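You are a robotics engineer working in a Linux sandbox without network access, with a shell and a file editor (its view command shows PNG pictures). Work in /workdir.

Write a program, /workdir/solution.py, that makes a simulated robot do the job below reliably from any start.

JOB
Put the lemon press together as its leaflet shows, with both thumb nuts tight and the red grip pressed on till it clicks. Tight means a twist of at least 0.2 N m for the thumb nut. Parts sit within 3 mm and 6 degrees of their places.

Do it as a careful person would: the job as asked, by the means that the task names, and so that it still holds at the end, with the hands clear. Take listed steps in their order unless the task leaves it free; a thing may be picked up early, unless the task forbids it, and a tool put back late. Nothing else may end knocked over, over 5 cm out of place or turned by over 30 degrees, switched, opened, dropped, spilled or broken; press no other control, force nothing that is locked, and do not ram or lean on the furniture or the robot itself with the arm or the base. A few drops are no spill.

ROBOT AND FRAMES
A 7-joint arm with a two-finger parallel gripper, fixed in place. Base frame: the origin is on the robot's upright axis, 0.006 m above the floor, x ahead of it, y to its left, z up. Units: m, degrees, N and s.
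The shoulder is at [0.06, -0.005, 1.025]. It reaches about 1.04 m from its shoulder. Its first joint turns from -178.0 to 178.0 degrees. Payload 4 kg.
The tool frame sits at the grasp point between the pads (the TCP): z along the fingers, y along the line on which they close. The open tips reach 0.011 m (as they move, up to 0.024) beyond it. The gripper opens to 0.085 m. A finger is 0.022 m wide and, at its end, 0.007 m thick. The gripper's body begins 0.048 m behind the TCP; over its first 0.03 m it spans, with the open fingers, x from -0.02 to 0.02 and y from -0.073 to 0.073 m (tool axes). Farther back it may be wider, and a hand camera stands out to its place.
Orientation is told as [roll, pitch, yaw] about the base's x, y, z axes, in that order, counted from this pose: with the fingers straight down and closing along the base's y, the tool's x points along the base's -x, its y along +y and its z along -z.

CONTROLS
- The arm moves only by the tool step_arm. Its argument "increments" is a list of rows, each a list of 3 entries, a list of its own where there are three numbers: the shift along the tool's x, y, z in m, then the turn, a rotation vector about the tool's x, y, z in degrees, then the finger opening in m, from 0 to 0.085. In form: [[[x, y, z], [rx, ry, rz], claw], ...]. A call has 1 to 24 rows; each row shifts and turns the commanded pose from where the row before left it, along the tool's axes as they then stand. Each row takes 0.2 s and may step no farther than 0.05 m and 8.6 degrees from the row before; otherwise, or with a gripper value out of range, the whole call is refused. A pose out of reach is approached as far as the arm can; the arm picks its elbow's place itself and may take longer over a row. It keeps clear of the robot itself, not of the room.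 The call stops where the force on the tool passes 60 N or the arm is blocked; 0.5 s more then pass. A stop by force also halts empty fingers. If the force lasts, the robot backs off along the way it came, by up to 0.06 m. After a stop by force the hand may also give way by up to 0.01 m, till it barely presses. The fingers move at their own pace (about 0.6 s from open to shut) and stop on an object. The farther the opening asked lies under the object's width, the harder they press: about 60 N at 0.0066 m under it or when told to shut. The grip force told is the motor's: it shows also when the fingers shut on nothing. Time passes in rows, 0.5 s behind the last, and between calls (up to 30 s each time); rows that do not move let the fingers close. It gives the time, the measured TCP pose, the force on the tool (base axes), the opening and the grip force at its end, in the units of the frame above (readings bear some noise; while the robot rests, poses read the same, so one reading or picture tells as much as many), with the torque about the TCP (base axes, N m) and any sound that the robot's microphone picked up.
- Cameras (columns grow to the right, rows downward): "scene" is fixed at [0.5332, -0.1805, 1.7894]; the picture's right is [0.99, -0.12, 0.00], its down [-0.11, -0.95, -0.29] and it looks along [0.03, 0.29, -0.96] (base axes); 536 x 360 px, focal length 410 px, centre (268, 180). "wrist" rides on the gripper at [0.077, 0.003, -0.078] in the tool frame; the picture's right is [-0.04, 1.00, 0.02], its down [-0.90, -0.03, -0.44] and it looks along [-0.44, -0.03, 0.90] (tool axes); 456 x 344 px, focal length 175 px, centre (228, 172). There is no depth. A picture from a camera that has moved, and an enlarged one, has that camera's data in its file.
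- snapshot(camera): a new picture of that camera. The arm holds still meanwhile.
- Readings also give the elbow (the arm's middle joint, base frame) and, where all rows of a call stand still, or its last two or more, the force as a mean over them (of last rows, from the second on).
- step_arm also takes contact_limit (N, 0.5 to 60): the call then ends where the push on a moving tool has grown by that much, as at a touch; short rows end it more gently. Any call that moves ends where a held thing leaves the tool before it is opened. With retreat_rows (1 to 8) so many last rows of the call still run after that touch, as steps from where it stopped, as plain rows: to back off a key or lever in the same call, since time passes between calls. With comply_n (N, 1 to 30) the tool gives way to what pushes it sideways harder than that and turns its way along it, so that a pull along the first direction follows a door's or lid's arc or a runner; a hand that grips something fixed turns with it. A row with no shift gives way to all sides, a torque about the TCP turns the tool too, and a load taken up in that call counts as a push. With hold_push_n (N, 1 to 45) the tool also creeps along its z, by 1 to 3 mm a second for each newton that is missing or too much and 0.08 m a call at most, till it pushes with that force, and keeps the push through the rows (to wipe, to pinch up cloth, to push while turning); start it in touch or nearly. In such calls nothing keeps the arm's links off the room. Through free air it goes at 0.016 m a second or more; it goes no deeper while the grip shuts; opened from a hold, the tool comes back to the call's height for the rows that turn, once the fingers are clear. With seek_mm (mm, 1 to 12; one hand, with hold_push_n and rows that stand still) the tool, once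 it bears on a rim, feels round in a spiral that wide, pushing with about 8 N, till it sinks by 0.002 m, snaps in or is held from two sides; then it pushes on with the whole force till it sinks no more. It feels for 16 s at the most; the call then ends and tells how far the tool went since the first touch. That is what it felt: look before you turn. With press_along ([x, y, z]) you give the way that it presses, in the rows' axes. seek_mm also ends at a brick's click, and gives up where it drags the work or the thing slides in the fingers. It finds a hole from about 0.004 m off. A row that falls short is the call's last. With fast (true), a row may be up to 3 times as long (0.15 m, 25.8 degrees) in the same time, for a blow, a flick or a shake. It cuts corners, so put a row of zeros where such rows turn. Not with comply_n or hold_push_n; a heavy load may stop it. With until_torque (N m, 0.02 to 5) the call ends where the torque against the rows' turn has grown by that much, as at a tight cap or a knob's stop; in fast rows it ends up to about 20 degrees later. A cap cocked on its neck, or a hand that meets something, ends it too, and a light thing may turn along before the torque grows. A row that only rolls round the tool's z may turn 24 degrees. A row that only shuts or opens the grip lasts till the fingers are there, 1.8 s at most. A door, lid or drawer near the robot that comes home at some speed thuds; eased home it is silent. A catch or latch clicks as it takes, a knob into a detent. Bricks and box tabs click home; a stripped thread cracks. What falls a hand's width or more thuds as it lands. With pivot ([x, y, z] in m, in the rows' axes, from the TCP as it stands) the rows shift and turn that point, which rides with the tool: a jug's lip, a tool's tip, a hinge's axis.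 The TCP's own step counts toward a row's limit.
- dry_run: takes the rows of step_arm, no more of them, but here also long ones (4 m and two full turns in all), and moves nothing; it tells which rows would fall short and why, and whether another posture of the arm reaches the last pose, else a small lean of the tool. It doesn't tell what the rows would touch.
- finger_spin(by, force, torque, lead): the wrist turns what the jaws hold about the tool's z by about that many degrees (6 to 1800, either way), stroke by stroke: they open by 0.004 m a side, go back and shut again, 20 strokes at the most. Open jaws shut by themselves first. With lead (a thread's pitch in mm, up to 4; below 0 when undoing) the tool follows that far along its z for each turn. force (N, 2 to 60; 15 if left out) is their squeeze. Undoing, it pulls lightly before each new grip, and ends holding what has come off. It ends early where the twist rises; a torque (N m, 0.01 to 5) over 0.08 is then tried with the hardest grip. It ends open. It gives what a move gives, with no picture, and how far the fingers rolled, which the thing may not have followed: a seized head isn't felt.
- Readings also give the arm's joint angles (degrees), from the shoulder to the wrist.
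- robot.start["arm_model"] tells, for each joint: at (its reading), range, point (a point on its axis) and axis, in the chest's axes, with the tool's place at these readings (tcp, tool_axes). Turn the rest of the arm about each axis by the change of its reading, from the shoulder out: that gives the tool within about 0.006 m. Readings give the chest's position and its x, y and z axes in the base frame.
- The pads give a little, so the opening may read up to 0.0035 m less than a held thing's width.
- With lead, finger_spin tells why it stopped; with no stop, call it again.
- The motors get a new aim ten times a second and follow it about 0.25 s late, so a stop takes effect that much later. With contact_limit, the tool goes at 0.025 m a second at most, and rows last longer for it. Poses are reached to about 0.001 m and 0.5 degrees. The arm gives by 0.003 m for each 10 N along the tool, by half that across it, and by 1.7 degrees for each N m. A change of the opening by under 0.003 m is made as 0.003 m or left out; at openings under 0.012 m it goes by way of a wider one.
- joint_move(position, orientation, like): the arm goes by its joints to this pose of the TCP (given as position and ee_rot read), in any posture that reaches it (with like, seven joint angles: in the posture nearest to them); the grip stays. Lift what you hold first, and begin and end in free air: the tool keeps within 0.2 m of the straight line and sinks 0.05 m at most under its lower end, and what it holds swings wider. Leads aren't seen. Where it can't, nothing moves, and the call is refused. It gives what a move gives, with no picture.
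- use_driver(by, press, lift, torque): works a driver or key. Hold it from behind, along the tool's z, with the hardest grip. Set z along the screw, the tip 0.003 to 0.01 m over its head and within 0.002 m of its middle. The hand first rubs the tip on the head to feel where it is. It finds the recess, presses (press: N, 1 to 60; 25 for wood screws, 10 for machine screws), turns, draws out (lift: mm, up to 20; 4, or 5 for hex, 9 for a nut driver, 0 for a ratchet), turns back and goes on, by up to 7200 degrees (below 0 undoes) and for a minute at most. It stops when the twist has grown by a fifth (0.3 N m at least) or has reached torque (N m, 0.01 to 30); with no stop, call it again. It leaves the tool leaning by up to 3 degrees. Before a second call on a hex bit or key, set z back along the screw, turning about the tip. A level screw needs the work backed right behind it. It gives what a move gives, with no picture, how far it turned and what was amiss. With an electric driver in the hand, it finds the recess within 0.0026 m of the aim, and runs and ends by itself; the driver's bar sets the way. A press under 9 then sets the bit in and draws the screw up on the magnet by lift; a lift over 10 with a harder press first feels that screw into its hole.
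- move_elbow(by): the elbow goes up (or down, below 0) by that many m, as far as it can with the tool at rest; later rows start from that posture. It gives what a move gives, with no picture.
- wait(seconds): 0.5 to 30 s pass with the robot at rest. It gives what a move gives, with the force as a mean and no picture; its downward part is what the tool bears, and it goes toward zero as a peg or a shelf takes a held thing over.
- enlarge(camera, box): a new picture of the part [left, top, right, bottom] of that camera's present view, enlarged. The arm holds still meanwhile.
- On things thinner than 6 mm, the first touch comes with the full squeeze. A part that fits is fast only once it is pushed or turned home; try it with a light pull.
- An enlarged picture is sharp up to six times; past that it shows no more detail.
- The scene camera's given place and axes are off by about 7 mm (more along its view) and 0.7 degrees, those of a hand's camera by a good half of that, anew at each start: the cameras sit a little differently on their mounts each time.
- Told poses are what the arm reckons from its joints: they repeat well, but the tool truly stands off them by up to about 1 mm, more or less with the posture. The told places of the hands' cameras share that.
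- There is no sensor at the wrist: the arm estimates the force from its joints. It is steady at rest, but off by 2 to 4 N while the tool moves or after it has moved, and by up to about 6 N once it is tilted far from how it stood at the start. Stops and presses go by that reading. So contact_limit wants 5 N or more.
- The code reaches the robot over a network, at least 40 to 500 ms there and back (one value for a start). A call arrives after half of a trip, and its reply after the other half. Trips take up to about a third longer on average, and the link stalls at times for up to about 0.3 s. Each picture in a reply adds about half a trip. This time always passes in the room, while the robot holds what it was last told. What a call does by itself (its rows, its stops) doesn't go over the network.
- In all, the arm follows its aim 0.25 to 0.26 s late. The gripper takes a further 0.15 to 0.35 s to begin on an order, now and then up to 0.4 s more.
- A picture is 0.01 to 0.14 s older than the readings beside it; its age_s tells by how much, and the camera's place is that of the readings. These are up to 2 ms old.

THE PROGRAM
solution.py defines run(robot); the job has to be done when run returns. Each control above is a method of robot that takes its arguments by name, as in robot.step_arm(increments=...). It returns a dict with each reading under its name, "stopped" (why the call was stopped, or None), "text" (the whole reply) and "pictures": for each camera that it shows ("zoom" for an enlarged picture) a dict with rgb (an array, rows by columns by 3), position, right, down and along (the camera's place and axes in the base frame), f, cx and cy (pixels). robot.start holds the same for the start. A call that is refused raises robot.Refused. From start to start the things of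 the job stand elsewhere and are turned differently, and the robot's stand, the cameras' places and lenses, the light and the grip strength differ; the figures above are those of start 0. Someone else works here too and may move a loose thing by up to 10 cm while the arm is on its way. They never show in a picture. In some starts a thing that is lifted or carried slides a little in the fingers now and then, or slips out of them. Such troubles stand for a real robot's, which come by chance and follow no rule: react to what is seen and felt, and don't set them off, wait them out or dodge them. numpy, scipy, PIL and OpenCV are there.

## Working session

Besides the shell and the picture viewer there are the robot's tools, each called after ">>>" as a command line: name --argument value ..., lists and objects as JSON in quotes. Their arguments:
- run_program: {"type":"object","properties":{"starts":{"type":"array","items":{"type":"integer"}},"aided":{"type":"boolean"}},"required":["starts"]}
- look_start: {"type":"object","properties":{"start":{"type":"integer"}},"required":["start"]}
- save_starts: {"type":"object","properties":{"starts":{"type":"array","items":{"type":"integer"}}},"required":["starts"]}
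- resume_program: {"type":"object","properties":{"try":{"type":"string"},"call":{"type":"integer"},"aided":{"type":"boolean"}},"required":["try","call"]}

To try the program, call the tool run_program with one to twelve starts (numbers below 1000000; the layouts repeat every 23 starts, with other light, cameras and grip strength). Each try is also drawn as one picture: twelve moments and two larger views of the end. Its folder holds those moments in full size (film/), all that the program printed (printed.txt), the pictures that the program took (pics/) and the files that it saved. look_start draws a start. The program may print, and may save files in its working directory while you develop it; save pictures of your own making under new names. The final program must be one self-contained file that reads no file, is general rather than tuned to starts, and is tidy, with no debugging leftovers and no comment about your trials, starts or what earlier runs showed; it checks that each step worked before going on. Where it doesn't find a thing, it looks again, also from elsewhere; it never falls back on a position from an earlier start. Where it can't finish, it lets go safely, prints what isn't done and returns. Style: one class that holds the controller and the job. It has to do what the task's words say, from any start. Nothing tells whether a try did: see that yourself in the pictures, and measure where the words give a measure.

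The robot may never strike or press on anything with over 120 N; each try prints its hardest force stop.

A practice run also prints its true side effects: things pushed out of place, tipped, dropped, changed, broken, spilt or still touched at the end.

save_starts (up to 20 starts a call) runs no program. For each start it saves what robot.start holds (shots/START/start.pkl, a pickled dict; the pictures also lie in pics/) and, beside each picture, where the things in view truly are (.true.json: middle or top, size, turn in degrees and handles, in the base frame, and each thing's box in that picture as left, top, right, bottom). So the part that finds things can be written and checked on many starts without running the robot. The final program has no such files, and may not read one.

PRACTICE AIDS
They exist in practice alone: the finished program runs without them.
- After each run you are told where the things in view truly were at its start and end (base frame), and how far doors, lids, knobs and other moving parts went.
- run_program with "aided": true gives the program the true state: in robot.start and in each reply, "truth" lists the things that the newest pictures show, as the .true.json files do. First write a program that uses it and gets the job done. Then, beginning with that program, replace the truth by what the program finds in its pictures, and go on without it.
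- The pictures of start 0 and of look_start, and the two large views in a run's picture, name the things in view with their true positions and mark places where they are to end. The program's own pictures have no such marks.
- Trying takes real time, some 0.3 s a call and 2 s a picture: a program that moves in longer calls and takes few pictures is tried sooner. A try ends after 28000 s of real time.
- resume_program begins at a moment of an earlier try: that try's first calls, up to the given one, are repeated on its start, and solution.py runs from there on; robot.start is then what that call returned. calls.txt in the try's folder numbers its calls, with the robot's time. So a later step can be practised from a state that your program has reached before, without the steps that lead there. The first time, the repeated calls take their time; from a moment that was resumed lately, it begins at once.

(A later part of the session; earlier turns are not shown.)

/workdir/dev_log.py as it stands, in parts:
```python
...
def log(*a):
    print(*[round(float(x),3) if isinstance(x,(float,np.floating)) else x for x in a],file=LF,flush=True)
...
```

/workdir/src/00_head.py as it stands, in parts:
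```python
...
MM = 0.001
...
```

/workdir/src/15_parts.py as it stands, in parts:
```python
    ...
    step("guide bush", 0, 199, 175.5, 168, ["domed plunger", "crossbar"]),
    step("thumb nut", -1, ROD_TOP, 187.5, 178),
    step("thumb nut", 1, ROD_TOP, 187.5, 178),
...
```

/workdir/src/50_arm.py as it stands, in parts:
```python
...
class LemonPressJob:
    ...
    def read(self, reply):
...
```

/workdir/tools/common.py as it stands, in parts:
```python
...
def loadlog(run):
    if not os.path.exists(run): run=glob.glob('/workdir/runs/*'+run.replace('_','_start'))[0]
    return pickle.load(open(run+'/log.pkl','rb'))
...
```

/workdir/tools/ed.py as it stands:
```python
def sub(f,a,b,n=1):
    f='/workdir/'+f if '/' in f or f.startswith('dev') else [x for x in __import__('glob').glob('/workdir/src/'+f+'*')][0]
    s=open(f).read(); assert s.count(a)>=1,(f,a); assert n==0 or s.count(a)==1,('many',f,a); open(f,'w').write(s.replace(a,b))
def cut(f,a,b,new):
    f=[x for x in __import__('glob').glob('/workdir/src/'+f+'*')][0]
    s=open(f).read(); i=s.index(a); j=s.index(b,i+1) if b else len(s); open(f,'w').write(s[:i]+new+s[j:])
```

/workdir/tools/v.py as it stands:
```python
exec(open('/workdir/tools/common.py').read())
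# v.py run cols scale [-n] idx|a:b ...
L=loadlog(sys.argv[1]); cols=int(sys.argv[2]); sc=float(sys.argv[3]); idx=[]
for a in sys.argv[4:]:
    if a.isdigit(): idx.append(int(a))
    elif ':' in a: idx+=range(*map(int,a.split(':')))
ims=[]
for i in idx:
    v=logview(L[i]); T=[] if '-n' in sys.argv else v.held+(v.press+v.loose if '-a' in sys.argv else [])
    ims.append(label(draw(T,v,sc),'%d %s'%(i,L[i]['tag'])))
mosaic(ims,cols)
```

```bash
cd /workdir && grep -h "foot .* of 178" runs/024_*/log.txt runs/015_*/log.txt | awk '{printf "%s ", $2}'; echo; for k in "of 18.0" "of 78" "of 80" "of 90" "of 86" "of 168" "of 199"; do echo -n "$k: "; grep -h "foot .* $k" runs/024_*/log.txt | awk '{printf "%.1f ", $2}'; echo; done; sed -n 1160,1215p runs/024_start50/log.txt | cut -c1-170
```

```text
186.873 185.678 185.596 186.109 186.456 186.065 186.189 185.434 186.339 179.37 186.205 186.587 185.944 187.057 185.888 186.165 186.434 187.241 187.241 185.356 185.327 185.375 185.972 
of 18.0: 16.0 17.2 17.8 17.4 17.9 19.4 19.4 18.5 18.9 18.0 18.1 19.1 17.9 17.5 19.2 17.0 17.6 18.4 18.6 17.9 19.7 18.3 18.7 19.3 
of 78: 76.8 78.2 77.5 78.0 77.6 77.8 78.0 78.2 
of 80: 79.3 79.9 80.0 80.1 79.1 79.4 79.8 80.1 
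of 90: 88.9 90.7 95.9 90.4 96.0 89.0 95.7 89.7 95.4 89.4 96.6 88.4 95.9 90.2 90.4 90.3 
of 86: 86.6 86.1 86.2 85.6 86.0 86.2 86.4 88.0 85.3 85.3 84.9 86.9 87.1 86.7 85.8 
of 168: 169.2 172.3 167.9 167.3 168.1 168.2 167.7 168.5 167.7 167.6 168.6 169.2 167.9 167.8 
of 199: 201.9 199.7 200.2 199.3 201.1 199.9 
#1048 t1313 descend<insert n8 [450.4 168.6 944. ] e[-0.8  0.6 11.7] 0.2 F[ 0 -2  2] o27.4 g48 {'stopped': "stopped in row 4: the force on the tool changed by as much as w
#1049 t1314 insert<put n2 [450.7 168.1 949.5] e[-0.4  0.2  0.5] 0.2 F[ 0 -2  0] o27.4 g48 
  sight_held.fit thumb nut p340 d=[ 0.5 -0.4  0.2] r=[-0.   0.  -0.1] lean 4 sup 0.71 weak 0.57 ev 31 vs truth [0.9 1.6 1. ] tilt 0
  sight_held.best_fit thumb nut p340 d=[ 0.2 -0.4  0.5] r=[-0.2 -0.  -0.3] lean 4 sup 0.74 weak 0.61 ev 32 vs truth [0.7 1.3 0.7] tilt 0
#1051 t1316 settle<insert n1 [450.8 171.8 949. ] e[-0.1  0.3 -0.1] 0.2 F[ 1 -3  1] o27.4 g48 
#1052 t1318 descend<insert n12 [450.5 171.5 945.7] e[-0.3 -0.  13.5] 0.2 F[ 0 -3  2] o27.4 g48 {'stopped': "stopped in row 6: the force on the tool changed by as much as 
#1053 t1319 descend<insert n10 [450.6 171.6 945.7] e[-0.3  0.  13.6] 0.2 F[ 0 -3  2] o27.4 g48 {'stopped': "stopped in row 4: the force on the tool changed by as much as 
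!!!!! thumb nut RuntimeError('it does not go into its seat')
#1054 t1321 travel<sight_seat n6 [487.9 145.2 954. ] e[-0.6 -0.7 -0.1] 0.4 F[ 1 -1  1] o27.4 g48 [16 26 -8 90  7 67 32] 
#1057 t1324 travel<sight_seat n6 [411.8 193.6 954. ] e[-0.1  0.5 -0.1] 0.4 F[ 2 -2  1] o27.4 g48 [ 23  21 -10  99   7  64  22] 
  sight_seat.fit base p344 d=[-1.2 -2.   0.1] r=[0. 0. 0.] lean 0 sup 0.65 weak 0.56 ev 267 vs truth [ 0.  -0.3 -0.3] tilt 0
  sight_seat.fit rod p344 d=[0.1 0.  0.1] r=[0. 0. 0.] lean 0 sup 0.66 weak 0.62 ev 71 
  sight_held.fit thumb nut p345 d=[-0.1  0.   0.1] r=[-0.  0. -0.] lean 4 sup 0.76 weak 0.67 ev 33 vs truth [-0.1  1.7  1.6] tilt 0
  sight_held.best_fit thumb nut p345 d=[-0.3  0.   0.4] r=[-0.2 -0.1 -0.2] lean 4 sup 0.78 weak 0.69 ev 34 vs truth [-0.2  1.4  1.3] tilt 0
#1061 t1326 travel<put n4 [448.9 167.4 953.8] e[-0.2 -0.3 -0.5] 0.4 F[ 1 -1  0] o27.4 g49 [20 24 -9 95  8 65 27] 
  put.fit base p346 d=[ 0.1  0.2 -0.2] r=[0. 0. 0.] lean 0 sup 0.69 weak 0.45 ev 81 vs truth [ 0.2 -0.1 -0.5] tilt 0
  insert drop 0.0
#1063 t1328 descend<insert n1 [449.1 167.3 950.9] e[ 0.1 -0.3  0.3] 0.2 F[ 2 -2  0] o27.4 g48 
  sight_held.fit thumb nut p347 d=[ 0.2 -0.3  0.1] r=[-0.   0.  -0.1] lean 4 sup 0.72 weak 0.60 ev 31 vs truth [0.2 1.4 1.6] tilt 1
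  sight_held.best_fit thumb nut p347 d=[-0.1 -0.3  0.5] r=[-0.2 -0.1 -0.3] lean 4 sup 0.75 weak 0.65 ev 33 vs truth [-0.   1.2  1.2] tilt 1
#1065 t1329 settle<insert n1 [448.9 167.2 951. ] e[-0.2 -0.3  0.3] 0.4 F[ 2 -2  0] o27.4 g48 
#1066 t1330 settle<insert n1 [449.  167.  950.8] e[-0.1 -0.5  0.2] 0.2 F[ 1 -2  0] o27.4 g48 
#1067 t1333 descend<insert n13 [449.6 168.  939.2] e[0.5 0.4 7.2] 0.5 F[ 2 -2  0] o26.6 g48 {'stopped': "stopped in row 12: the force on the tool changed by as much as wa
#1068 t1335 descend<insert n5 [449.6 168.  939.2] e[0.5 0.4 7.1] 0.4 F[ 2 -1 -1] o26.6 g48 {'stopped': "stopped in row 4: the force on the tool changed by as much as was 
  foot 185.944 of 178.0
#1069 t1340 roll<turn_nut n21 [449.7 168.7 938.5] e[ 0.6  1.1 -0.2] 0.3 F[6 2 0] o26.6 g48 T -0.06 w -110.0 
#1070 t1341 set_claw<release n1 [449.1 167.5 938.4] e[-0.  -0.1 -0.3] 0.4 F[ 2 -2  0] o33.7 g0 
#1071 t1342 draw_off<release n4 [449.2 167.3 970.3] e[ 0.1 -0.3  0.7] 0.4 F[ 0 -2  0] o33.7 g0 
#1072 t1344 travel<check_seat n4 [406.8 200.6 969.4] e[ 0.4 -0.2 -0.2] 0.4 F[ 2 -2  0] o33.7 g0 [  51   20   25   99   -6   66 -118] 
#1074 t1346 travel<check_seat n6 [496.  194.3 977.1] e[-0.2  0.  -0.1] 0.1 F[-2 -2  0] o33.7 g0 [  42   29   26   83   -9   73 -110] 
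  check_seat.measure thumb nut p349 d=[0.2 0.  7.6] r=[0.  0.  0.3] lean 0 sup 0.65 weak 0.58 ev 74 vs truth [ 0.5  0.5 -0.9] tilt 0
  check_seat.measure thumb nut p349 d=[0.3 2.5 0.4] r=[ 8.7 -0.5 -0.1] lean 4 sup 0.64 weak 0.58 ev 74 vs truth [ 0.5  0.5 -0.9] tilt 0
#1076 t1348 travel<screw_down n5 [449.5 167.2 969.3] e[ 0.  -0.3  0.2] 0.1 F[ 1 -2  1] o40.7 g0 [  42   21   25   98  -10   64 -108] 
#1077 t1351 descend<screw_down n7 [449.6 167.1 944. ] e[ 0.1 -0.2 -0.2] 0.0 F[ 2 -2  1] o40.7 g0 
#1078 t1352 set_claw<regrip n1 [449.7 167.2 944.1] e[ 0.2 -0.1 -0.1] 0.0 F[ 2 -2  1] o40.7 g0 
#1079 t1356 roll<regrip n9 [449.2 166.7 944.1] e[-0.3 -0.6 -0.1] 0.3 F[ 1 -1  2] o40.7 g0 T 0.01 w 20.2 
  sight_nut.best_fit crossbar p350 d=[-3.   2.9  0. ] r=[ 0.  -0.   3.9] lean 0 sup 0.50 weak 0.11 ev 46 vs truth [-0.1 -0.4  0.1] tilt 0
  sight_nut.best_fit thumb nut p350 d=[-0.6  0.1  0.5] r=[ 0.  -0.   0.3] lean 0 sup 0.77 weak 0.70 ev 39 vs truth [ 0.3  0.4 -0.4] tilt 0
  nutz 8.1
#1081 t1358 settle<regrip n1 [449.7 167.6 944.4] e[ 0.4  0.2 -0.2] 0.4 F[ 1 -3  1] o40.7 g0 
#1082 t1360 set_claw<regrip n1 [449.4 167.5 944.6] e[ 0.1  0.1 -0. ] 0.0 F[ 0 -1  2] o28.1 g54 
#1083 t1366 roll<turn_nut n20 [449.4 167.5 944.2] e[0.1 0.1 0.1] 0.4 F[ 0 -2  2] o28.1 g55 T -0.07 w -100.5 
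  sight_nut.best_fit crossbar p351 d=[-3.4  3.   0. ] r=[ 0.  -0.   4.3] lean 0 sup 0.59 weak 0.11 ev 41 vs truth [-0.1 -0.5  0.1] tilt 0
  sight_nut.best_fit thumb nut p351 d=[ 0.3  0.1 -0.3] r=[ -0.    0.  -23.7] lean 0 sup 0.75 weak 0.62 ev 36 vs truth [0.8 0.1 0.3] tilt 0
  nutz 7.9
#1085 t1368 roll<turn_nut n4 [449.4 167.5 944.1] e[0.1 0.1 0.1] 0.3 F[ 1 -2  1] o28.1 g54 T -0.12 w -121.4 
  sight_nut.best_fit crossbar p352 d=[-3.6  3.1  0. ] r=[ 0. -0.  4.] lean 0 sup 0.65 weak 0.45 ev 21 vs truth [-0.3 -0.5  0.1] tilt 0
  sight_nut.best_fit thumb nut p352 d=[-0.1 -0.1  0. ] r=[ -0.    0.  -24.5] lean 0 sup 0.77 weak 0.61 ev 38 vs truth [ 0.6 -0.   0.3] tilt 0
  nutz 7.9
#1087 t1370 set_claw<regrip n1 [449.3 167.4 944.1] e[ 0.  -0.   0.1] 0.3 F[ 0 -3  0] o40.3 g0 
#1088 t1374 roll<regrip n12 [449.6 167.9 944.4] e[0.3 0.5 0.4] 0.5 F[ 1 -1  2] o40.3 g0 T -0.14 w 83.3 
  sight_nut.best_fit crossbar p353 d=[-3.5  3.1  0. ] r=[ 0.  -0.   3.8] lean 0 sup 0.58 weak 0.30 ev 23 vs truth [-0.4 -0.5  0.1] tilt 0
  sight_nut.best_fit thumb nut p353 d=[-0.3  0.2 -0.3] r=[-0.   0.  -0.4] lean 0 sup 0.75 weak 0.70 ev 38 vs truth [-0.   0.3  0.1] tilt 0
  nutz 7.6
#1090 t1376 settle<regrip n1 [449.4 167.6 944.2] e[0.5 0.3 0.1] 0.2 F[ 1 -2  3] o40.3 g0 
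#1091 t1377 set_claw<regrip n1 [448.8 167.4 944.3] e[-0.1  0.1  0.2] 0.2 F[ 2 -1  4] o28.9 g46 
```

```bash
cd /workdir && cat > /tmp/n50.py <<'E'
exec(open('/workdir/tools/common.py').read())
import re
L=loadlog('024_50')
lines=open('/workdir/runs/024_start50/log.txt').read().split('\n')
stops={}
for l in lines:
    m=re.match(r'#(\d+) t\d+ descend<insert n\d+ \[([^\]]*)\].* o([\d.]+) .*stopped',l)
    if m: stops[int(m[1])]=(np.array(m[2].split(),float),float(m[3]))
for i,p in enumerate(L):
    if 223<=i<=347 and 'sight_held' in p['tag'] and L[i+1]['n']>p['n']+2:
        ks=[k for k in stops if p['n']<k<L[i+1]['n']]
        if not ks: continue
        pos,o=stops[max(ks)]
        tool=p['tool'][:3,3]/MM
        t=min(p['truth']['thumb nut'],key=lambda t:np.linalg.norm(np.array(t['centre'])/MM-tool)); b=p['truth']['lemon press base'][0]
        s=min(p['truth']['long sleeve'],key=lambda t:np.linalg.norm(np.array(t['centre'])/MM-tool))
        c=np.array(t['centre'])/MM-tool+pos
        print(i,(c[:2]-np.array(s['centre'][:2])/MM).round(1),'foot-top %.1f'%(c[2]-7.93-b['foot_top_z'][1]/MM),'yaw',t['yaw'],'tilt',t['tilt'],o,end=' | ' if i%2 else '\n')
E
python3 /tmp/n50.py
```

```text
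223 [ 0.  -0.1] foot-top -4.2 yaw -130.0 tilt 0 28.9 | 224 [-0.3 -0.4] foot-top -4.0 yaw -130.0 tilt 0 28.9
225 [-0.3 -0. ] foot-top -3.9 yaw -130.0 tilt 0 28.9 | 226 [0.  0.7] foot-top -1.7 yaw -130.0 tilt 0 28.9
227 [-1.   0.1] foot-top -3.7 yaw -130.0 tilt 0 28.9 | 228 [ 1.  -0.2] foot-top -1.5 yaw -130.0 tilt 0 28.9
229 [0.5 1.1] foot-top -0.4 yaw -130.0 tilt 0 28.9 | 230 [-0.  -0.5] foot-top -4.1 yaw -130.0 tilt 0 28.9
231 [2.7 0.8] foot-top 0.2 yaw -130.0 tilt 0 28.9 | 232 [-0.2 -0.2] foot-top -3.4 yaw -130.0 tilt 0 28.9
233 [ 1.9 -1. ] foot-top -0.3 yaw -130.0 tilt 0 28.9 | 234 [0.6 2.4] foot-top -0.1 yaw -130.0 tilt 0 28.9
241 [0.1 0.3] foot-top -3.1 yaw -130.0 tilt 0 28.9 | 242 [-0.8 -0.1] foot-top -4.3 yaw -130.0 tilt 0 28.9
243 [-0.  -0.6] foot-top -4.1 yaw -130.0 tilt 0 28.9 | 244 [0.5 0.5] foot-top -2.1 yaw -130.0 tilt 0 28.9
245 [-0.   0.1] foot-top -4.2 yaw -130.0 tilt 0 28.9 | 246 [ 1.5 -1.6] foot-top -0.0 yaw -130.0 tilt 0 28.9
247 [-0.3  0.3] foot-top -0.8 yaw -130.0 tilt 0 28.9 | 248 [-0.  -0.5] foot-top -3.6 yaw -130.0 tilt 0 28.9
249 [2.8 0.6] foot-top -0.1 yaw -130.0 tilt 1 28.9 | 250 [-0.9  0.3] foot-top -3.4 yaw -130.0 tilt 0 28.9
251 [ 2.4 -2.5] foot-top 0.3 yaw -130.0 tilt 0 28.9 | 252 [2.3 1.4] foot-top -0.0 yaw -130.0 tilt 0 28.9
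259 [ 0.3 -0. ] foot-top -4.1 yaw -130.0 tilt 0 27.4 | 260 [0.  0.7] foot-top -4.1 yaw -131.0 tilt 0 27.4
261 [ 0.1 -0.6] foot-top -4.2 yaw -131.0 tilt 0 26.6 | 262 [0.3 0.5] foot-top -1.8 yaw -131.0 tilt 0 26.6
263 [ 0.1 -0.2] foot-top -4.0 yaw -131.0 tilt 0 26.6 | 264 [ 1.9 -0.8] foot-top 0.1 yaw -131.0 tilt 0 26.6
265 [0.6 1.1] foot-top -0.8 yaw -131.0 tilt 0 26.6 | 266 [-0.  -0.8] foot-top -3.7 yaw -131.0 tilt 0 26.6
267 [2.9 0.7] foot-top 0.2 yaw -131.0 tilt 0 26.6 | 268 [-0.8 -0. ] foot-top -3.9 yaw -131.0 tilt 0 26.6
269 [ 2.4 -3.6] foot-top 0.0 yaw -130.0 tilt 0 26.6 | 270 [1.5 0.7] foot-top 0.3 yaw -130.0 tilt 0 26.6
277 [-0.5 -0.6] foot-top -4.1 yaw -115.0 tilt 0 26.6 | 278 [-0.6  0.7] foot-top -3.8 yaw -116.0 tilt 0 26.6
279 [-0.3 -0.5] foot-top -3.7 yaw -116.0 tilt 0 26.6 | 280 [-0.6 -0.1] foot-top -4.0 yaw -116.0 tilt 0 26.6
281 [-0.6 -0.4] foot-top -4.1 yaw -116.0 tilt 0 26.6 | 282 [ 2.2 -0.8] foot-top -0.4 yaw -116.0 tilt 0 26.6
283 [1.  0.8] foot-top -0.9 yaw -115.0 tilt 0 26.6 | 284 [ 0.6 -0.7] foot-top -3.5 yaw -115.0 tilt 1 26.6
285 [2.8 1. ] foot-top -0.3 yaw -115.0 tilt 0 26.6 | 286 [-0.4  1.1] foot-top -4.0 yaw -115.0 tilt 0 26.6
287 [ 2.1 -1.8] foot-top 0.1 yaw -115.0 tilt 0 26.6 | 288 [1.2 1.7] foot-top 0.1 yaw -115.0 tilt 0 26.6
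295 [-0.3 -0.1] foot-top -4.2 yaw -116.0 tilt 0 26.6 | 296 [-0.3 -0.5] foot-top -3.5 yaw -115.0 tilt 0 26.6
297 [ 0.  -0.4] foot-top -4.1 yaw -116.0 tilt 0 26.6 | 298 [-0.1  1. ] foot-top -1.6 yaw -116.0 tilt 0 26.6
299 [-0.7  0.3] foot-top -2.9 yaw -116.0 tilt 0 26.6 | 300 [ 2.2 -0.2] foot-top -0.6 yaw -115.0 tilt 0 26.6
301 [1.1 2.2] foot-top -1.2 yaw -115.0 tilt 0 26.6 | 302 [-0.2 -0.4] foot-top -4.1 yaw -115.0 tilt 0 26.6
303 [2.6 1.1] foot-top 0.1 yaw -115.0 tilt 0 26.6 | 304 [-1.4  0.3] foot-top -1.1 yaw -115.0 tilt 0 26.6
305 [ 0.8 -0.4] foot-top -3.3 yaw -115.0 tilt 1 26.6 | 306 [-0.1  3.3] foot-top 0.6 yaw -115.0 tilt 0 26.6
313 [-0.3 -0. ] foot-top -3.7 yaw -145.0 tilt 0 26.6 | 314 [-0.5 -0.6] foot-top -3.8 yaw -145.0 tilt 0 26.6
315 [ 0.1 -0.4] foot-top -3.9 yaw -145.0 tilt 0 26.6 | 316 [0.5 0.6] foot-top -4.1 yaw -145.0 tilt 0 26.6
317 [-0.   0.5] foot-top -3.4 yaw -146.0 tilt 0 26.6 | 318 [-0.2 -0.3] foot-top -4.0 yaw -145.0 tilt 1 26.6
319 [-0.6  0.5] foot-top -4.1 yaw -145.0 tilt 0 26.6 | 320 [-0.2 -2.3] foot-top -0.4 yaw -145.0 tilt 1 26.6
321 [ 1.9 -0.2] foot-top 0.5 yaw -145.0 tilt 1 26.6 | 322 [-0.  0.] foot-top -3.6 yaw -145.0 tilt 1 26.6
323 [ 1.7 -2. ] foot-top 0.2 yaw -145.0 tilt 1 26.6 | 324 [0.8 1.8] foot-top -0.6 yaw -145.0 tilt 1 26.6
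331 [-0.7  0.3] foot-top -3.4 yaw -145.0 tilt 1 26.6 | 332 [-0.5 -0.5] foot-top -3.7 yaw -146.0 tilt 1 27.4
333 [-1.1 -1.1] foot-top -3.7 yaw -146.0 tilt 0 27.4 | 334 [-0.1  0. ] foot-top -3.7 yaw -146.0 tilt 1 27.4
335 [-0.6  1.8] foot-top -0.6 yaw -146.0 tilt 0 27.4 | 336 [ 0.  -0.4] foot-top -3.5 yaw -146.0 tilt 0 27.4
337 [2.5 2.2] foot-top 0.1 yaw -145.0 tilt 1 27.4 | 338 [-0.8  0.9] foot-top -1.8 yaw -145.0 tilt 1 27.4
339 [0.1 0.1] foot-top -1.7 yaw -145.0 tilt 0 27.4 | 340 [0.1 3. ] foot-top 0.7 yaw -145.0 tilt 0 27.4
347 [-0.3 -0.5] foot-top -6.4 yaw -146.0 tilt 1 26.6 | 
```

```bash
cd /workdir && python3 - <<'E'
exec(open('tools/ed.py').read())
sub('15','ROD_TOP, 187.5, 178','ROD_TOP, 189, 178',0)
E
grep -n "=====\|!!!!!" runs/024_start47/log.txt | cut -c1-150 | tail -14; n=$(grep -n "===== thumb" runs/024_start47/log.txt | tail -1 | cut -d: -f1); tail -n +$n runs/024_start47/log.txt | grep -v "travel<sweep\|travel<look_round" | head -120 | cut -c1-165
```

```text
362:===== long sleeve cpu 47
367:!!!!! long sleeve RuntimeError('it is not where it was seen')
422:===== crossbar cpu 50
462:===== guide bush cpu 52
502:===== thumb nut cpu 55
960:===== thumb nut cpu 62
967:!!!!! thumb nut RuntimeError('it is not where it was seen')
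990:!!!!! thumb nut RuntimeError('the fingers did not get round it')
1005:!!!!! thumb nut RuntimeError('the fingers did not get round it')
1020:!!!!! thumb nut RuntimeError('the fingers did not get round it')
1026:!!!!! thumb nut RuntimeError('it is not where it was seen')
1072:!!!!! thumb nut RuntimeError('it slipped out of the fingers')
1108:!!!!! thumb nut RuntimeError('the press was not in its place')
1727:!!!!! thumb nut TimeoutError('a thumb nut does not come tight')
===== thumb nut cpu 62
  plan thumb nut cost 43.305 pitch 140 open 0.043 aside True lean 91.576 r 0.516
#754 t922 travel<inspect n20 [494.7 277.8 847.3] e[-0.3 -0.5  0. ] 0.7 F[0 2 1] o43.6 g0 [  -8   67  -72  135  135   76 -115] 
#755 t924 raise_elbow<travel n0 [494.7 277.4 847.2] e[-0.3 -0.9 -0.1] 0.7 F[0 1 1] o43.6 g0 [  18   40  -26  136  153   47 -156] 
#756 t925 raise_elbow<travel n1 [494.9 277.6 847.4] e[-0.1 -0.7  0.1] 0.7 F[0 1 1] o43.6 g0 [  18   40  -26  136  153   47 -156] 
#758 t927 travel<inspect n4 [529.9 206.2 846.9] e[-0.5 -0.3 -0.4] 0.4 F[-1  2  1] o43.6 g0 [  -7   44  -38  136  160   45 -144] 
  inspect.measure thumb nut p320 d=[ 0.4 -0.1  0.1] r=[-18.   -8.3   1.9] lean 92 sup 0.23 weak 0.11 ev 3 vs truth [ -64.4   -4.3 -161.6] tilt 0
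!!!!! thumb nut RuntimeError('it is not where it was seen')
#760 t929 rise<carry_out n9 [ 530.6  205.7 1018.7] e[ 0.5 -0.7  0.8] 0.1 F[ 0 -1 -1] o43.6 g0 
  stock palm grip [ 714. -117.  763.] lean 50 merit 0.46 vs truth [-2.5  1.1 11. ] tilt 0
  stock thumb nut [481. 324. 752.] lean 96 merit 0.21 vs truth [  65.9 -176.3    4. ] tilt 25
  plan thumb nut cost 40.69 pitch 120 open 0.043 aside True lean 96.05 r 0.527
#773 t952 travel<inspect n17 [464.3 359.7 851.5] e[-0.5 -0.7  0.3] 0.3 F[1 1 0] o43.6 g0 [ 10  48 -58 108  80  49 -84] 
#775 t953 travel<inspect n4 [500.  287.8 851.3] e[-0.  -0.8  0.2] 0.2 F[ 0  1 -1] o43.6 g0 [ -2  47 -59 111  81  44 -77] 
  inspect.measure thumb nut p328 d=[0.7 0.2 0.1] r=[-1.1  2.4  0.3] lean 99 sup 0.73 weak 0.38 ev 27 vs truth [  66.5 -176.     3.7] tilt 25
  plan thumb nut cost 41.242 pitch 120 open 0.043 aside True lean 98.695 r 0.527
#777 t955 travel<take n5 [483.6 325.7 802.5] e[-0.3  0.6  0.1] 0.2 F[ 1 -1 -1] o43.6 g0 [  6  53 -55 109  85  45 -84] 
#778 t957 raise_elbow<travel n0 [483.9 325.5 802.9] e[-0.   0.4  0.5] 0.2 F[1 0 0] o43.6 g0 [ 22  41 -27 110  66  24 -74] 
#779 t958 raise_elbow<travel n1 [484.  325.5 802.7] e[0.1 0.4 0.3] 0.2 F[1 0 0] o43.6 g0 [ 22  41 -27 110  66  24 -74] 
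  sight_loose.fit thumb nut p329 d=[-0.4  0.   0. ] r=[-0.   0.   0.1] lean 99 sup 0.49 weak 0.19 ev 22 vs truth [  66.2 -176.     3.8] tilt 25
#781 t959 settle<take n1 [484.  325.5 802.7] e[0.5 0.3 0.3] 0.3 F[1 0 0] o43.6 g0 
#782 t960 descend<take n8 [484.3 325.8 795.8] e[ 0.8  0.6 25.3] 0.7 F[-1  0  0] o43.6 g0 {'stopped': "stopped in row 5: the force on the tool changed by as much as w
#783 t961 descend<take n7 [484.3 325.5 796. ] e[ 0.8  0.3 25.2] 0.5 F[ 1 -2  0] o43.6 g0 {'stopped': "stopped in row 3: the force on the tool changed by as much as w
#784 t962 set_claw<take n1 [483.  325.2 796.1] e[-0.5  0.   0.1] 0.3 F[ 1 -1 -1] o43.6 g0 
!!!!! thumb nut RuntimeError('the fingers did not get round it')
#785 t965 rise<carry_out n12 [ 483.4  325.2 1017.8] e[-0.1  0.  -0.2] 0.4 F[0 0 0] o43.6 g0 
  plan thumb nut cost 53.202 pitch 120 open 0.043 aside True lean 98.695 r 0.527
#786 t968 travel<inspect n8 [464.7 360.5 850.7] e[-0.9 -0.5 -0.1] 0.2 F[ 1  0 -1] o43.6 g0 [ 22  38 -35 105  58  34 -68] 
#788 t970 travel<inspect n5 [501.8 289.6 850.9] e[0.5 0.2 0. ] 0.2 F[ 1  1 -1] o43.6 g0 [ 11  37 -36 109  56  29 -58] 
  inspect.measure thumb nut p331 d=[0.5 0.3 0.2] r=[-18.1  -7.4   4.9] lean 100 sup 0.61 weak 0.29 ev 43 vs truth [  66.5 -175.5    3.7] tilt 25
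  plan thumb nut cost 53.772 pitch 120 open 0.043 aside True lean 100.468 r 0.528
#790 t972 travel<take n5 [486.5 328.1 808.9] e[2.2 2.1 7. ] 1.3 F[ 1 -1 11] o43.6 g0 [ 19  42 -30 108  64  26 -68] 
  sight_loose.fit thumb nut p332 d=[-0.7 -0.2  0. ] r=[-0.  0. -0.] lean 100 sup 0.47 weak 0.21 ev 20 vs truth [  65.8 -175.7    3.8] tilt 25
#792 t973 settle<take n1 [486.2 328.1 809.1] e[2.5 2.3 7.1] 1.2 F[ 3  0 19] o43.6 g0 
#793 t974 settle<take n1 [485.6 328.1 809. ] e[2.  2.3 7.1] 1.0 F[ 3  1 26] o43.6 g0 
#794 t974 settle<take n1 [485.9 327.9 809. ] e[2.2 2.1 7.1] 1.0 F[ 4  0 33] o43.6 g0 
#795 t975 settle<take n1 [486.4 328.2 809.1] e[2.8 2.4 7.1] 1.3 F[ 5  1 41] o43.6 g0 
#796 t976 descend<take n10 [487.  329.2 808.1] e[ 1.   1.4 38.4] 1.2 F[ 0 -1 -1] o43.6 g0 {'stopped': "stopped in row 3: the force on the tool changed by as much as 
#797 t977 set_claw<take n1 [487.8 329.2 808.1] e[ 1.8  1.4 -0. ] 1.0 F[ 0  0 -1] o43.6 g0 
!!!!! thumb nut RuntimeError('the fingers did not get round it')
#798 t980 rise<carry_out n11 [ 486.2  327.1 1018.4] e[ 0.2 -0.7  0.5] 0.9 F[ 1 -1  0] o43.6 g0 
  plan thumb nut cost 64.744 pitch 120 open 0.035 aside True lean 100.468 r 0.527
#799 t982 travel<inspect n8 [464.7 361.5 850.4] e[-0.1  0.4 -0.3] 0.4 F[1 0 1] o35.6 g0 [ 21  39 -37 104  55  35 -63] 
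#801 t984 travel<inspect n5 [503.3 290.4 850.3] e[ 0.9 -0.1 -0.4] 0.2 F[2 0 0] o35.6 g0 [  8  39 -39 106  55  33 -54] 
  inspect.measure thumb nut p334 d=[0.5 0.3 0. ] r=[-0.4  0.7 -0.1] lean 101 sup 0.52 weak 0.32 ev 29 vs truth [  66.2 -175.4    3.7] tilt 25
  plan thumb nut cost 65.091 pitch 120 open 0.035 aside True lean 101.226 r 0.528
#803 t986 travel<take n5 [486.8 328.5 809.7] e[2.5 2.3 6.9] 1.3 F[ 2  1 10] o35.6 g0 [ 19  42 -31 107  62  28 -66] 
  sight_loose.fit thumb nut p335 d=[-0.4 -0.2  0. ] r=[ 0.   0.  -0.1] lean 101 sup 0.50 weak 0.22 ev 21 vs truth [  65.8 -175.7    3.7] tilt 25
#805 t987 settle<take n1 [486.5 328.3 809.8] e[2.6 2.3 6.9] 1.2 F[ 4  1 18] o35.6 g0 
#806 t988 settle<take n1 [486.4 327.9 810.2] e[2.5 2.  7.4] 1.1 F[ 5  2 25] o35.6 g0 
#807 t989 settle<take n1 [486.3 328.4 810. ] e[2.4 2.5 7.1] 1.3 F[ 5  3 33] o35.6 g0 
#808 t990 settle<take n1 [485.9 328.5 810.1] e[2.1 2.6 7.2] 1.0 F[ 7  3 40] o35.6 g0 
#809 t991 descend<take n10 [487.  329.6 809.2] e[ 1.4  1.5 39.6] 0.9 F[0 0 0] o35.6 g0 {'stopped': "stopped in row 3: the force on the tool changed by as much as was
#810 t992 set_claw<take n1 [487.2 329.3 809.4] e[1.6 1.2 0.2] 0.6 F[0 0 0] o35.6 g0 
!!!!! thumb nut RuntimeError('the fingers did not get round it')
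#811 t995 rise<carry_out n11 [ 484.9  328.3 1018.4] e[-0.7  0.1  0.4] 0.7 F[ 0 -1 -1] o35.6 g0 
  plan thumb nut cost 74.175 pitch 90 open 0.043 aside True lean 101.226 r 0.527
#812 t998 travel<inspect n13 [469.7 367.7 831.9] e[ 0.6  0.1 -0.2] 0.2 F[ 3  3 -2] o43.6 g0 [ 42  65 -33  53  47  97 -41] 
#814 t1000 travel<inspect n6 [508.8 310.2 881.8] e[ 0.5  0.2 -0.2] 0.2 F[0 1 0] o43.6 g0 [ 35  59 -34  58  48  98 -36] 
  inspect.measure thumb nut p337 d=[-1.  -0.2  0.6] r=[17.3 10.7 -3.5] lean 103 sup 0.06 weak 0.03 ev 6 vs truth [  64.8 -175.8    4.1] tilt 25
!!!!! thumb nut RuntimeError('it is not where it was seen')
#816 t1002 rise<carry_out n7 [ 508.7  310.5 1018.4] e[0.1 0.4 0.5] 0.2 F[ 1  2 -1] o43.6 g0 
  stock palm grip [ 714. -117.  763.] lean 50 merit 0.46 vs truth [-2.5  1.1 11. ] tilt 0
  stock thumb nut [415. 502. 746.] lean 21 merit 0.30 vs truth [-0.5  1.6 -1.8] tilt 25
  plan thumb nut cost 4.818 pitch 20 open 0.035 aside True lean 20.968 r 0.616
#829 t1021 travel<inspect n16 [386.6 532.1 846.8] e[-1.1  0.6 -0.2] 0.1 F[ 0 -2 -2] o35.6 g0 [ 41  61 -45  58  39  76 -32] 
#831 t1023 travel<inspect n5 [446.7 477.2 846.6] e[-0.1 -0.5 -0.4] 0.1 F[0 1 0] o35.6 g0 [ 33  60 -45  61  39  74 -25] 
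  inspect.measure thumb nut p345 d=[-0.4 -3.   1.5] r=[-2.9  4.  -1.8] lean 26 sup 0.69 weak 0.67 ev 82 vs truth [-0.3 -1.2 -0.5] tilt 25
  plan thumb nut cost 4.427 pitch 30 open 0.035 aside True lean 25.827 r 0.613
#833 t1025 travel<take n5 [417.8 501.9 796.6] e[0.3 0.4 0.3] 0.3 F[ 1  0 -1] o35.6 g0 [ 35  60 -42  70  43  61 -38] 
  sight_loose.fit thumb nut p346 d=[0.3 0.2 0.1] r=[ 0.  -0.  -0.1] lean 26 sup 0.71 weak 0.63 ev 38 vs truth [-0.  -1.  -0.4] tilt 25
#835 t1026 settle<take n1 [417.6 502.  796.4] e[-0.2  0.3 -0. ] 0.3 F[ 0 -1  0] o35.6 g0 
#836 t1028 descend<take n7 [417.6 501.6 769.5] e[-0.2 -0.1  0.8] 0.2 F[ 0  0 -1] o35.6 g0 
  sight_loose.fit thumb nut p347 d=[ 0.  -0.   0.3] r=[ 0.  0. -0.] lean 26 sup 0.68 weak 0.61 ev 40 vs truth [-0.  -1.1 -0.1] tilt 25
#838 t1029 set_claw<take n1 [417.3 501.8 768.4] e[-0.5  0.1 -0.3] 0.2 F[ 0  0 -1] o26.0 g75 
#839 t1030 lift<take n2 [417.8 501.6 780.6] e[-0.  -0.1 -0.1] 0.2 F[ 1  0 -4] o26.0 g75 
#840 t1032 lift<take n3 [418.2 501.4 808.8] e[ 0.4 -0.3  0.1] 0.2 F[ 0  0 -3] o26.0 g75 
  sight_held.fit thumb nut p348 d=[ 0.5 -0.3  0.1] r=[0.  0.  0.1] lean 26 sup 0.67 weak 0.62 ev 33 vs truth [-0.2 -0.5  0.3] tilt 25
  sight_held.best_fit thumb nut p348 d=[ 0.8 -0.4 -0.2] r=[0.1 0.1 0.2] lean 26 sup 0.69 weak 0.63 ev 34 vs truth [-0.1 -0.4  0.5] tilt 25
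#842 t1036 travel<set_aside n16 [196.4 509.1 795.6] e[ 0.1 -0.4 -0. ] 0.3 F[ 0 -2  0] o26.0 g75 [ 42  46 -36 117 104   9 -68] 
#843 t1039 descend<set_aside n19 [196.3 509.6 776.6] e[-0.   0.3 16.9] 0.2 F[0 0 1] o26.0 g75 {'stopped': "stopped in row 13: the force on the tool changed by as muc
#844 t1041 descend<set_aside n9 [196.2 509.8 776.6] e[-0.1  0.6 17. ] 0.2 F[0 0 0] o26.0 g75 {'stopped': "stopped in row 3: the force on the tool changed by as much 
#845 t1042 set_claw<release n1 [196.3 509.9 776.5] e[-0.   0.7 -0.1] 0.2 F[0 0 0] o32.8 g0 
#846 t1043 draw_off<release n4 [196.3 509.2 802.3] e[ 0.   0.  -0.1] 0.1 F[-1 -2 -1] o32.8 g0 
  plan thumb nut cost 5.26 pitch 0 open 0.035 aside False lean 0.256 r 0.538
#847 t1046 travel<inspect n8 [157.  505.3 857.3] e[ 0.1 -0.3 -0.1] 0.4 F[ 1 -1  0] o36.0 g0 [ 51  50 -51  87  41  64  -6] 
#849 t1048 travel<inspect n5 [234.6 526.3 857.9] e[ 0.5 -0.2  0.3] 0.1 F[ 0  0 -1] o36.0 g0 [ 47  53 -50  77  41  69   4] 
  inspect.measure thumb nut p350 d=[-0.  -0.6  0.2] r=[0.2 0.2 0.3] lean 0 sup 0.80 weak 0.78 ev 91 vs truth [ 0.6 -1.7 -0.4] tilt 0
  plan thumb nut cost 5.073 pitch 0 open 0.035 aside False lean 0.0 r 0.538
#851 t1050 travel<take n5 [194.9 515.5 799.2] e[-0.7  0.2 -0.4] 0.2 F[1 0 0] o36.0 g0 [ 50  56 -48  86  45  59  -4] 
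  sight_loose.fit thumb nut p351 d=[-0.1  0.3  0.1] r=[ 0.   0.  -0.1] lean 0 sup 0.80 weak 0.69 ev 44 vs truth [ 0.5 -1.3 -0.3] tilt 0
#853 t1051 settle<take n1 [196.2 515.8 799.7] e[ 0.7  0.1 -0. ] 0.2 F[1 0 0] o36.0 g0 
#854 t1052 descend<take n6 [195.6 515.9 777.4] e[ 0.1  0.2 -0.4] 0.2 F[1 2 0] o36.0 g0 
  sight_loose.fit thumb nut p352 d=[-0.1  0.4 -0. ] r=[-0. -0. -0.] lean 0 sup 0.82 weak 0.73 ev 44 vs truth [ 0.4 -0.9 -0.3] tilt 0
#856 t1054 set_claw<take n1 [196.1 515.7 777.9] e[0.6 0.  0.1] 0.1 F[1 2 0] o27.2 g85 
#857 t1055 lift<take n2 [196.1 515.6 789.3] e[ 0.6 -0.1 -0.5] 0.2 F[ 1  0 -2] o27.2 g85 
#858 t1056 lift<take n3 [196.1 515.1 818. ] e[ 0.6 -0.6  0.2] 0.2 F[ 1  0 -4] o27.2 g84 
  sight_held.fit thumb nut p353 d=[-0.4 -0.2 -0.1] r=[-0.  -0.  -0.3] lean 0 sup 0.77 weak 0.70 ev 37 vs truth [-0.1 -0.8 -0.1] tilt 0
  sight_held.best_fit thumb nut p353 d=[-0.5 -0.2  0. ] r=[-0.  -0.2 -0.7] lean 0 sup 0.77 weak 0.69 ev 37 vs truth [-0.1 -0.9 -0.2] tilt 0
#860 t1058 travel<sight_seat n19 [303.3 477.8 862.8] e[-341.9  120.8  -93.1] 22.2 F[ 1  0 -3] o18.0 g0 [ 37  51 -51  81  41  67   5] {'stopped': 'stopped in row 5: t
!!!!! thumb nut RuntimeError('it slipped out of the fingers')
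#861 t1060 rise<carry_out n8 [ 303.   477.8 1018.3] e[-0.3  0.   0.4] 0.1 F[ 0 -1 -2] o18.0 g0 
#863 t1066 raise_elbow<travel n0 [ 454.8  334.9 1027.5] e[-0.   0.2 -0.4] 0.2 F[ 0  0 -1] o18.0 g0 [ 16  40 -36  62   8  89 107] 
#864 t1066 raise_elbow<travel n1 [ 454.8  334.9 1027.6] e[-0.   0.2 -0.3] 0.2 F[ 0  0 -1] o18.0 g0 [ 16  40 -36  62   8  89 107] 
  stock palm grip [ 714. -117.  763.] lean 50 merit 0.46 vs truth [-2.5  1.1 11. ] tilt 0
  stock thumb nut [238. 548. 749.] lean 0 merit 0.43 vs truth [ 1.5 -1.4 -8. ] tilt 180
  plan thumb nut cost 5.144 pitch 0 open 0.035 aside False lean 0.0 r 0.58
#876 t1079 travel<inspect n9 [219.5 511.8 850.1] e[ 0.3 -0.2  0.1] 0.3 F[-1  0 -2] o35.2 g0 [ 57  45 -27  83  22  58  64] 
#878 t1081 travel<inspect n5 [255.5 582.3 849.7] e[-0.3 -0.8 -0.3] 0.3 F[ 2  0 -2] o35.2 g0 [ 60  54 -26  62  22  68  68] 
  inspect.measure thumb nut p361 d=[-0.2  0.1  2.8] r=[-0.  -0.   2.6] lean 0 sup 0.55 weak 0.50 ev 63 vs truth [ 1.3 -1.4 -5.2] tilt 180
  plan thumb nut cost 5.082 pitch 0 open 0.035 aside False lean 0.0 r 0.58
#880 t1083 travel<take n5 [237.7 548.  795. ] e[0.5 0.4 0.2] 0.3 F[2 0 0] o35.2 g0 [ 59  54 -26  76  25  56  66] 
  sight_loose.fit thumb nut p362 d=[0.1 0.1 0.1] r=[ 0.  -0.   0.1] lean 0 sup 0.61 weak 0.59 ev 34 vs truth [ 1.4 -1.3 -5.1] tilt 180
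#882 t1084 settle<take n1 [237.7 548.1 795.3] e[0.3 0.4 0.4] 0.2 F[ 1  0 -1] o35.2 g0 
#883 t1086 descend<take n6 [237.1 547.5 772.4] e[-0.3 -0.2 -0.1] 0.3 F[0 0 0] o35.2 g0 
  sight_loose.fit thumb nut p363 d=[-0.4  0.3  0.1] r=[ 0.  -0.   0.1] lean 0 sup 0.61 weak 0.55 ev 32 vs truth [ 0.9 -1.  -5.1] tilt 180
#885 t1088 set_claw<take n1 [237.  547.6 772.6] e[-0.4 -0.1  0.1] 0.3 F[0 0 1] o27.2 g73 
#886 t1088 lift<take n2 [237.3 547.7 784.6] e[-0.1 -0.   0.1] 0.2 F[ 1  2 -1] o27.2 g72 
#887 t1090 lift<take n3 [237.7 547.6 812.9] e[ 0.3 -0.1  0.4] 0.2 F[ 0  0 -1] o27.2 g72 
  sight_held.fit thumb nut p364 d=[0.3 0.1 0.1] r=[ 0.  -0.  -0.2] lean 0 sup 0.62 weak 0.44 ev 30 vs truth [ 1.2 -0.1 -4.8] tilt 180
```

```bash
cd /workdir; for f in runs/01[0-5]_*/log.txt runs/024_*/log.txt; do grep -B1 "slipped out" $f | grep -v "^--" | cut -c1-130 | sed "s|^|$(dirname $f | cut -c6-) |"; done; python3 tools/v.py 024_47 4 0.6 320 328 329 361 362 363 364 345
```

```text
013_start0 #258 t319 travel<sight_seat n16 [710.   47.4 898.9] e[ 66.5 -97.  -58.1] 35.0 F[ 1 -3  0] o36.3 g0 {'stopped': 'stopped in row 7: 
013_start0 !!!!! reamer cone RuntimeError('it slipped out of the fingers')
015_start24 #669 t1455 lift<take n2 [ 718.2 -141.1  785.3] e[1.1 0.4 1. ] 0.2 F[-1  3  2] o32.4 g2 {'stopped': 'stopped in row 2: the held thi
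015_start24 !!!!! palm grip RuntimeError('it slipped out of the fingers')
015_start25 #134 t166 descend<insert n24 [598.2 180.2 872.3] e[ 0.  -0.4 20.7] 0.1 F[ 1 -1  1] o10.7 g0 {'stopped': 'stopped in row 20: the he
015_start25 !!!!! short sleeve RuntimeError('it slipped out of the fingers')
015_start27 #218 t282 lift<take n3 [190.2 479.8 807. ] e[-0.4  0.4  0.2] 0.1 F[2 0 2] o66.8 g0 {'stopped': 'stopped in row 3: the held thing l
015_start27 !!!!! ring bridge RuntimeError('it slipped out of the fingers')
015_start27 #245 t316 travel<sight_seat n21 [215.4 463.3 868.6] e[-334.8  257.6  -80.6] 6.3 F[-2 -1  1] o66.8 g0 {'stopped': 'stopped in row 4
015_start27 !!!!! ring bridge RuntimeError('it slipped out of the fingers')
015_start27 #555 t700 lift<take n2 [379.3 504.3 794.6] e[0.1 0.2 0.1] 0.1 F[ 0  0 -1] o26.0 g0 
015_start27 !!!!! guide bush RuntimeError('it slipped out of the fingers')
015_start28 #151 t208 lift<take n3 [ 343.4 -348.   840.7] e[-0.4  0.1  0.4] 0.3 F[-1  2  0] o46.4 g0 {'stopped': 'stopped in row 3: the held t
015_start28 !!!!! steel beaker RuntimeError('it slipped out of the fingers')
015_start28 #214 t290 lift<take n3 [403.2 166.  803.5] e[-0.5 -0.   0.4] 0.2 F[-2  2  0] o65.2 g0 {'stopped': 'stopped in row 3: the held thin
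015_start28 !!!!! ring bridge RuntimeError('it slipped out of the fingers')
015_start28 #643 t1231 lift<take n3 [ 465.  -512.3  812.7] e[-0.3  0.2  0.1] 0.3 F[-3  2  0] o28.4 g0 {'stopped': 'stopped in row 3: the held 
015_start28 !!!!! palm grip RuntimeError('it slipped out of the fingers')
024_start34 #82 t119 travel<sight_seat n17 [491.8  22.  909.3] e[-27.6 161.3 -88.9] 52.2 F[-1  0 -1] o10.9 g1 [  3  50 -22  69  27 100  14] {'
024_start34 !!!!! short sleeve RuntimeError('it slipped out of the fingers')
024_start46 #298 t432 travel<set_aside n11 [627.2 -63.6 877.3] e[-0.6 -0.1 17. ] 0.4 F[ 1  0 -1] o3.9 g0 [ -8  35 -10  96  28  35 -51] {'stopp
024_start46 !!!!! domed plunger RuntimeError('it slipped out of the fingers')
024_start47 #860 t1058 travel<sight_seat n19 [303.3 477.8 862.8] e[-341.9  120.8  -93.1] 22.2 F[ 1  0 -3] o18.0 g0 [ 37  51 -51  81  41  67   
024_start47 !!!!! thumb nut RuntimeError('it slipped out of the fingers')
```

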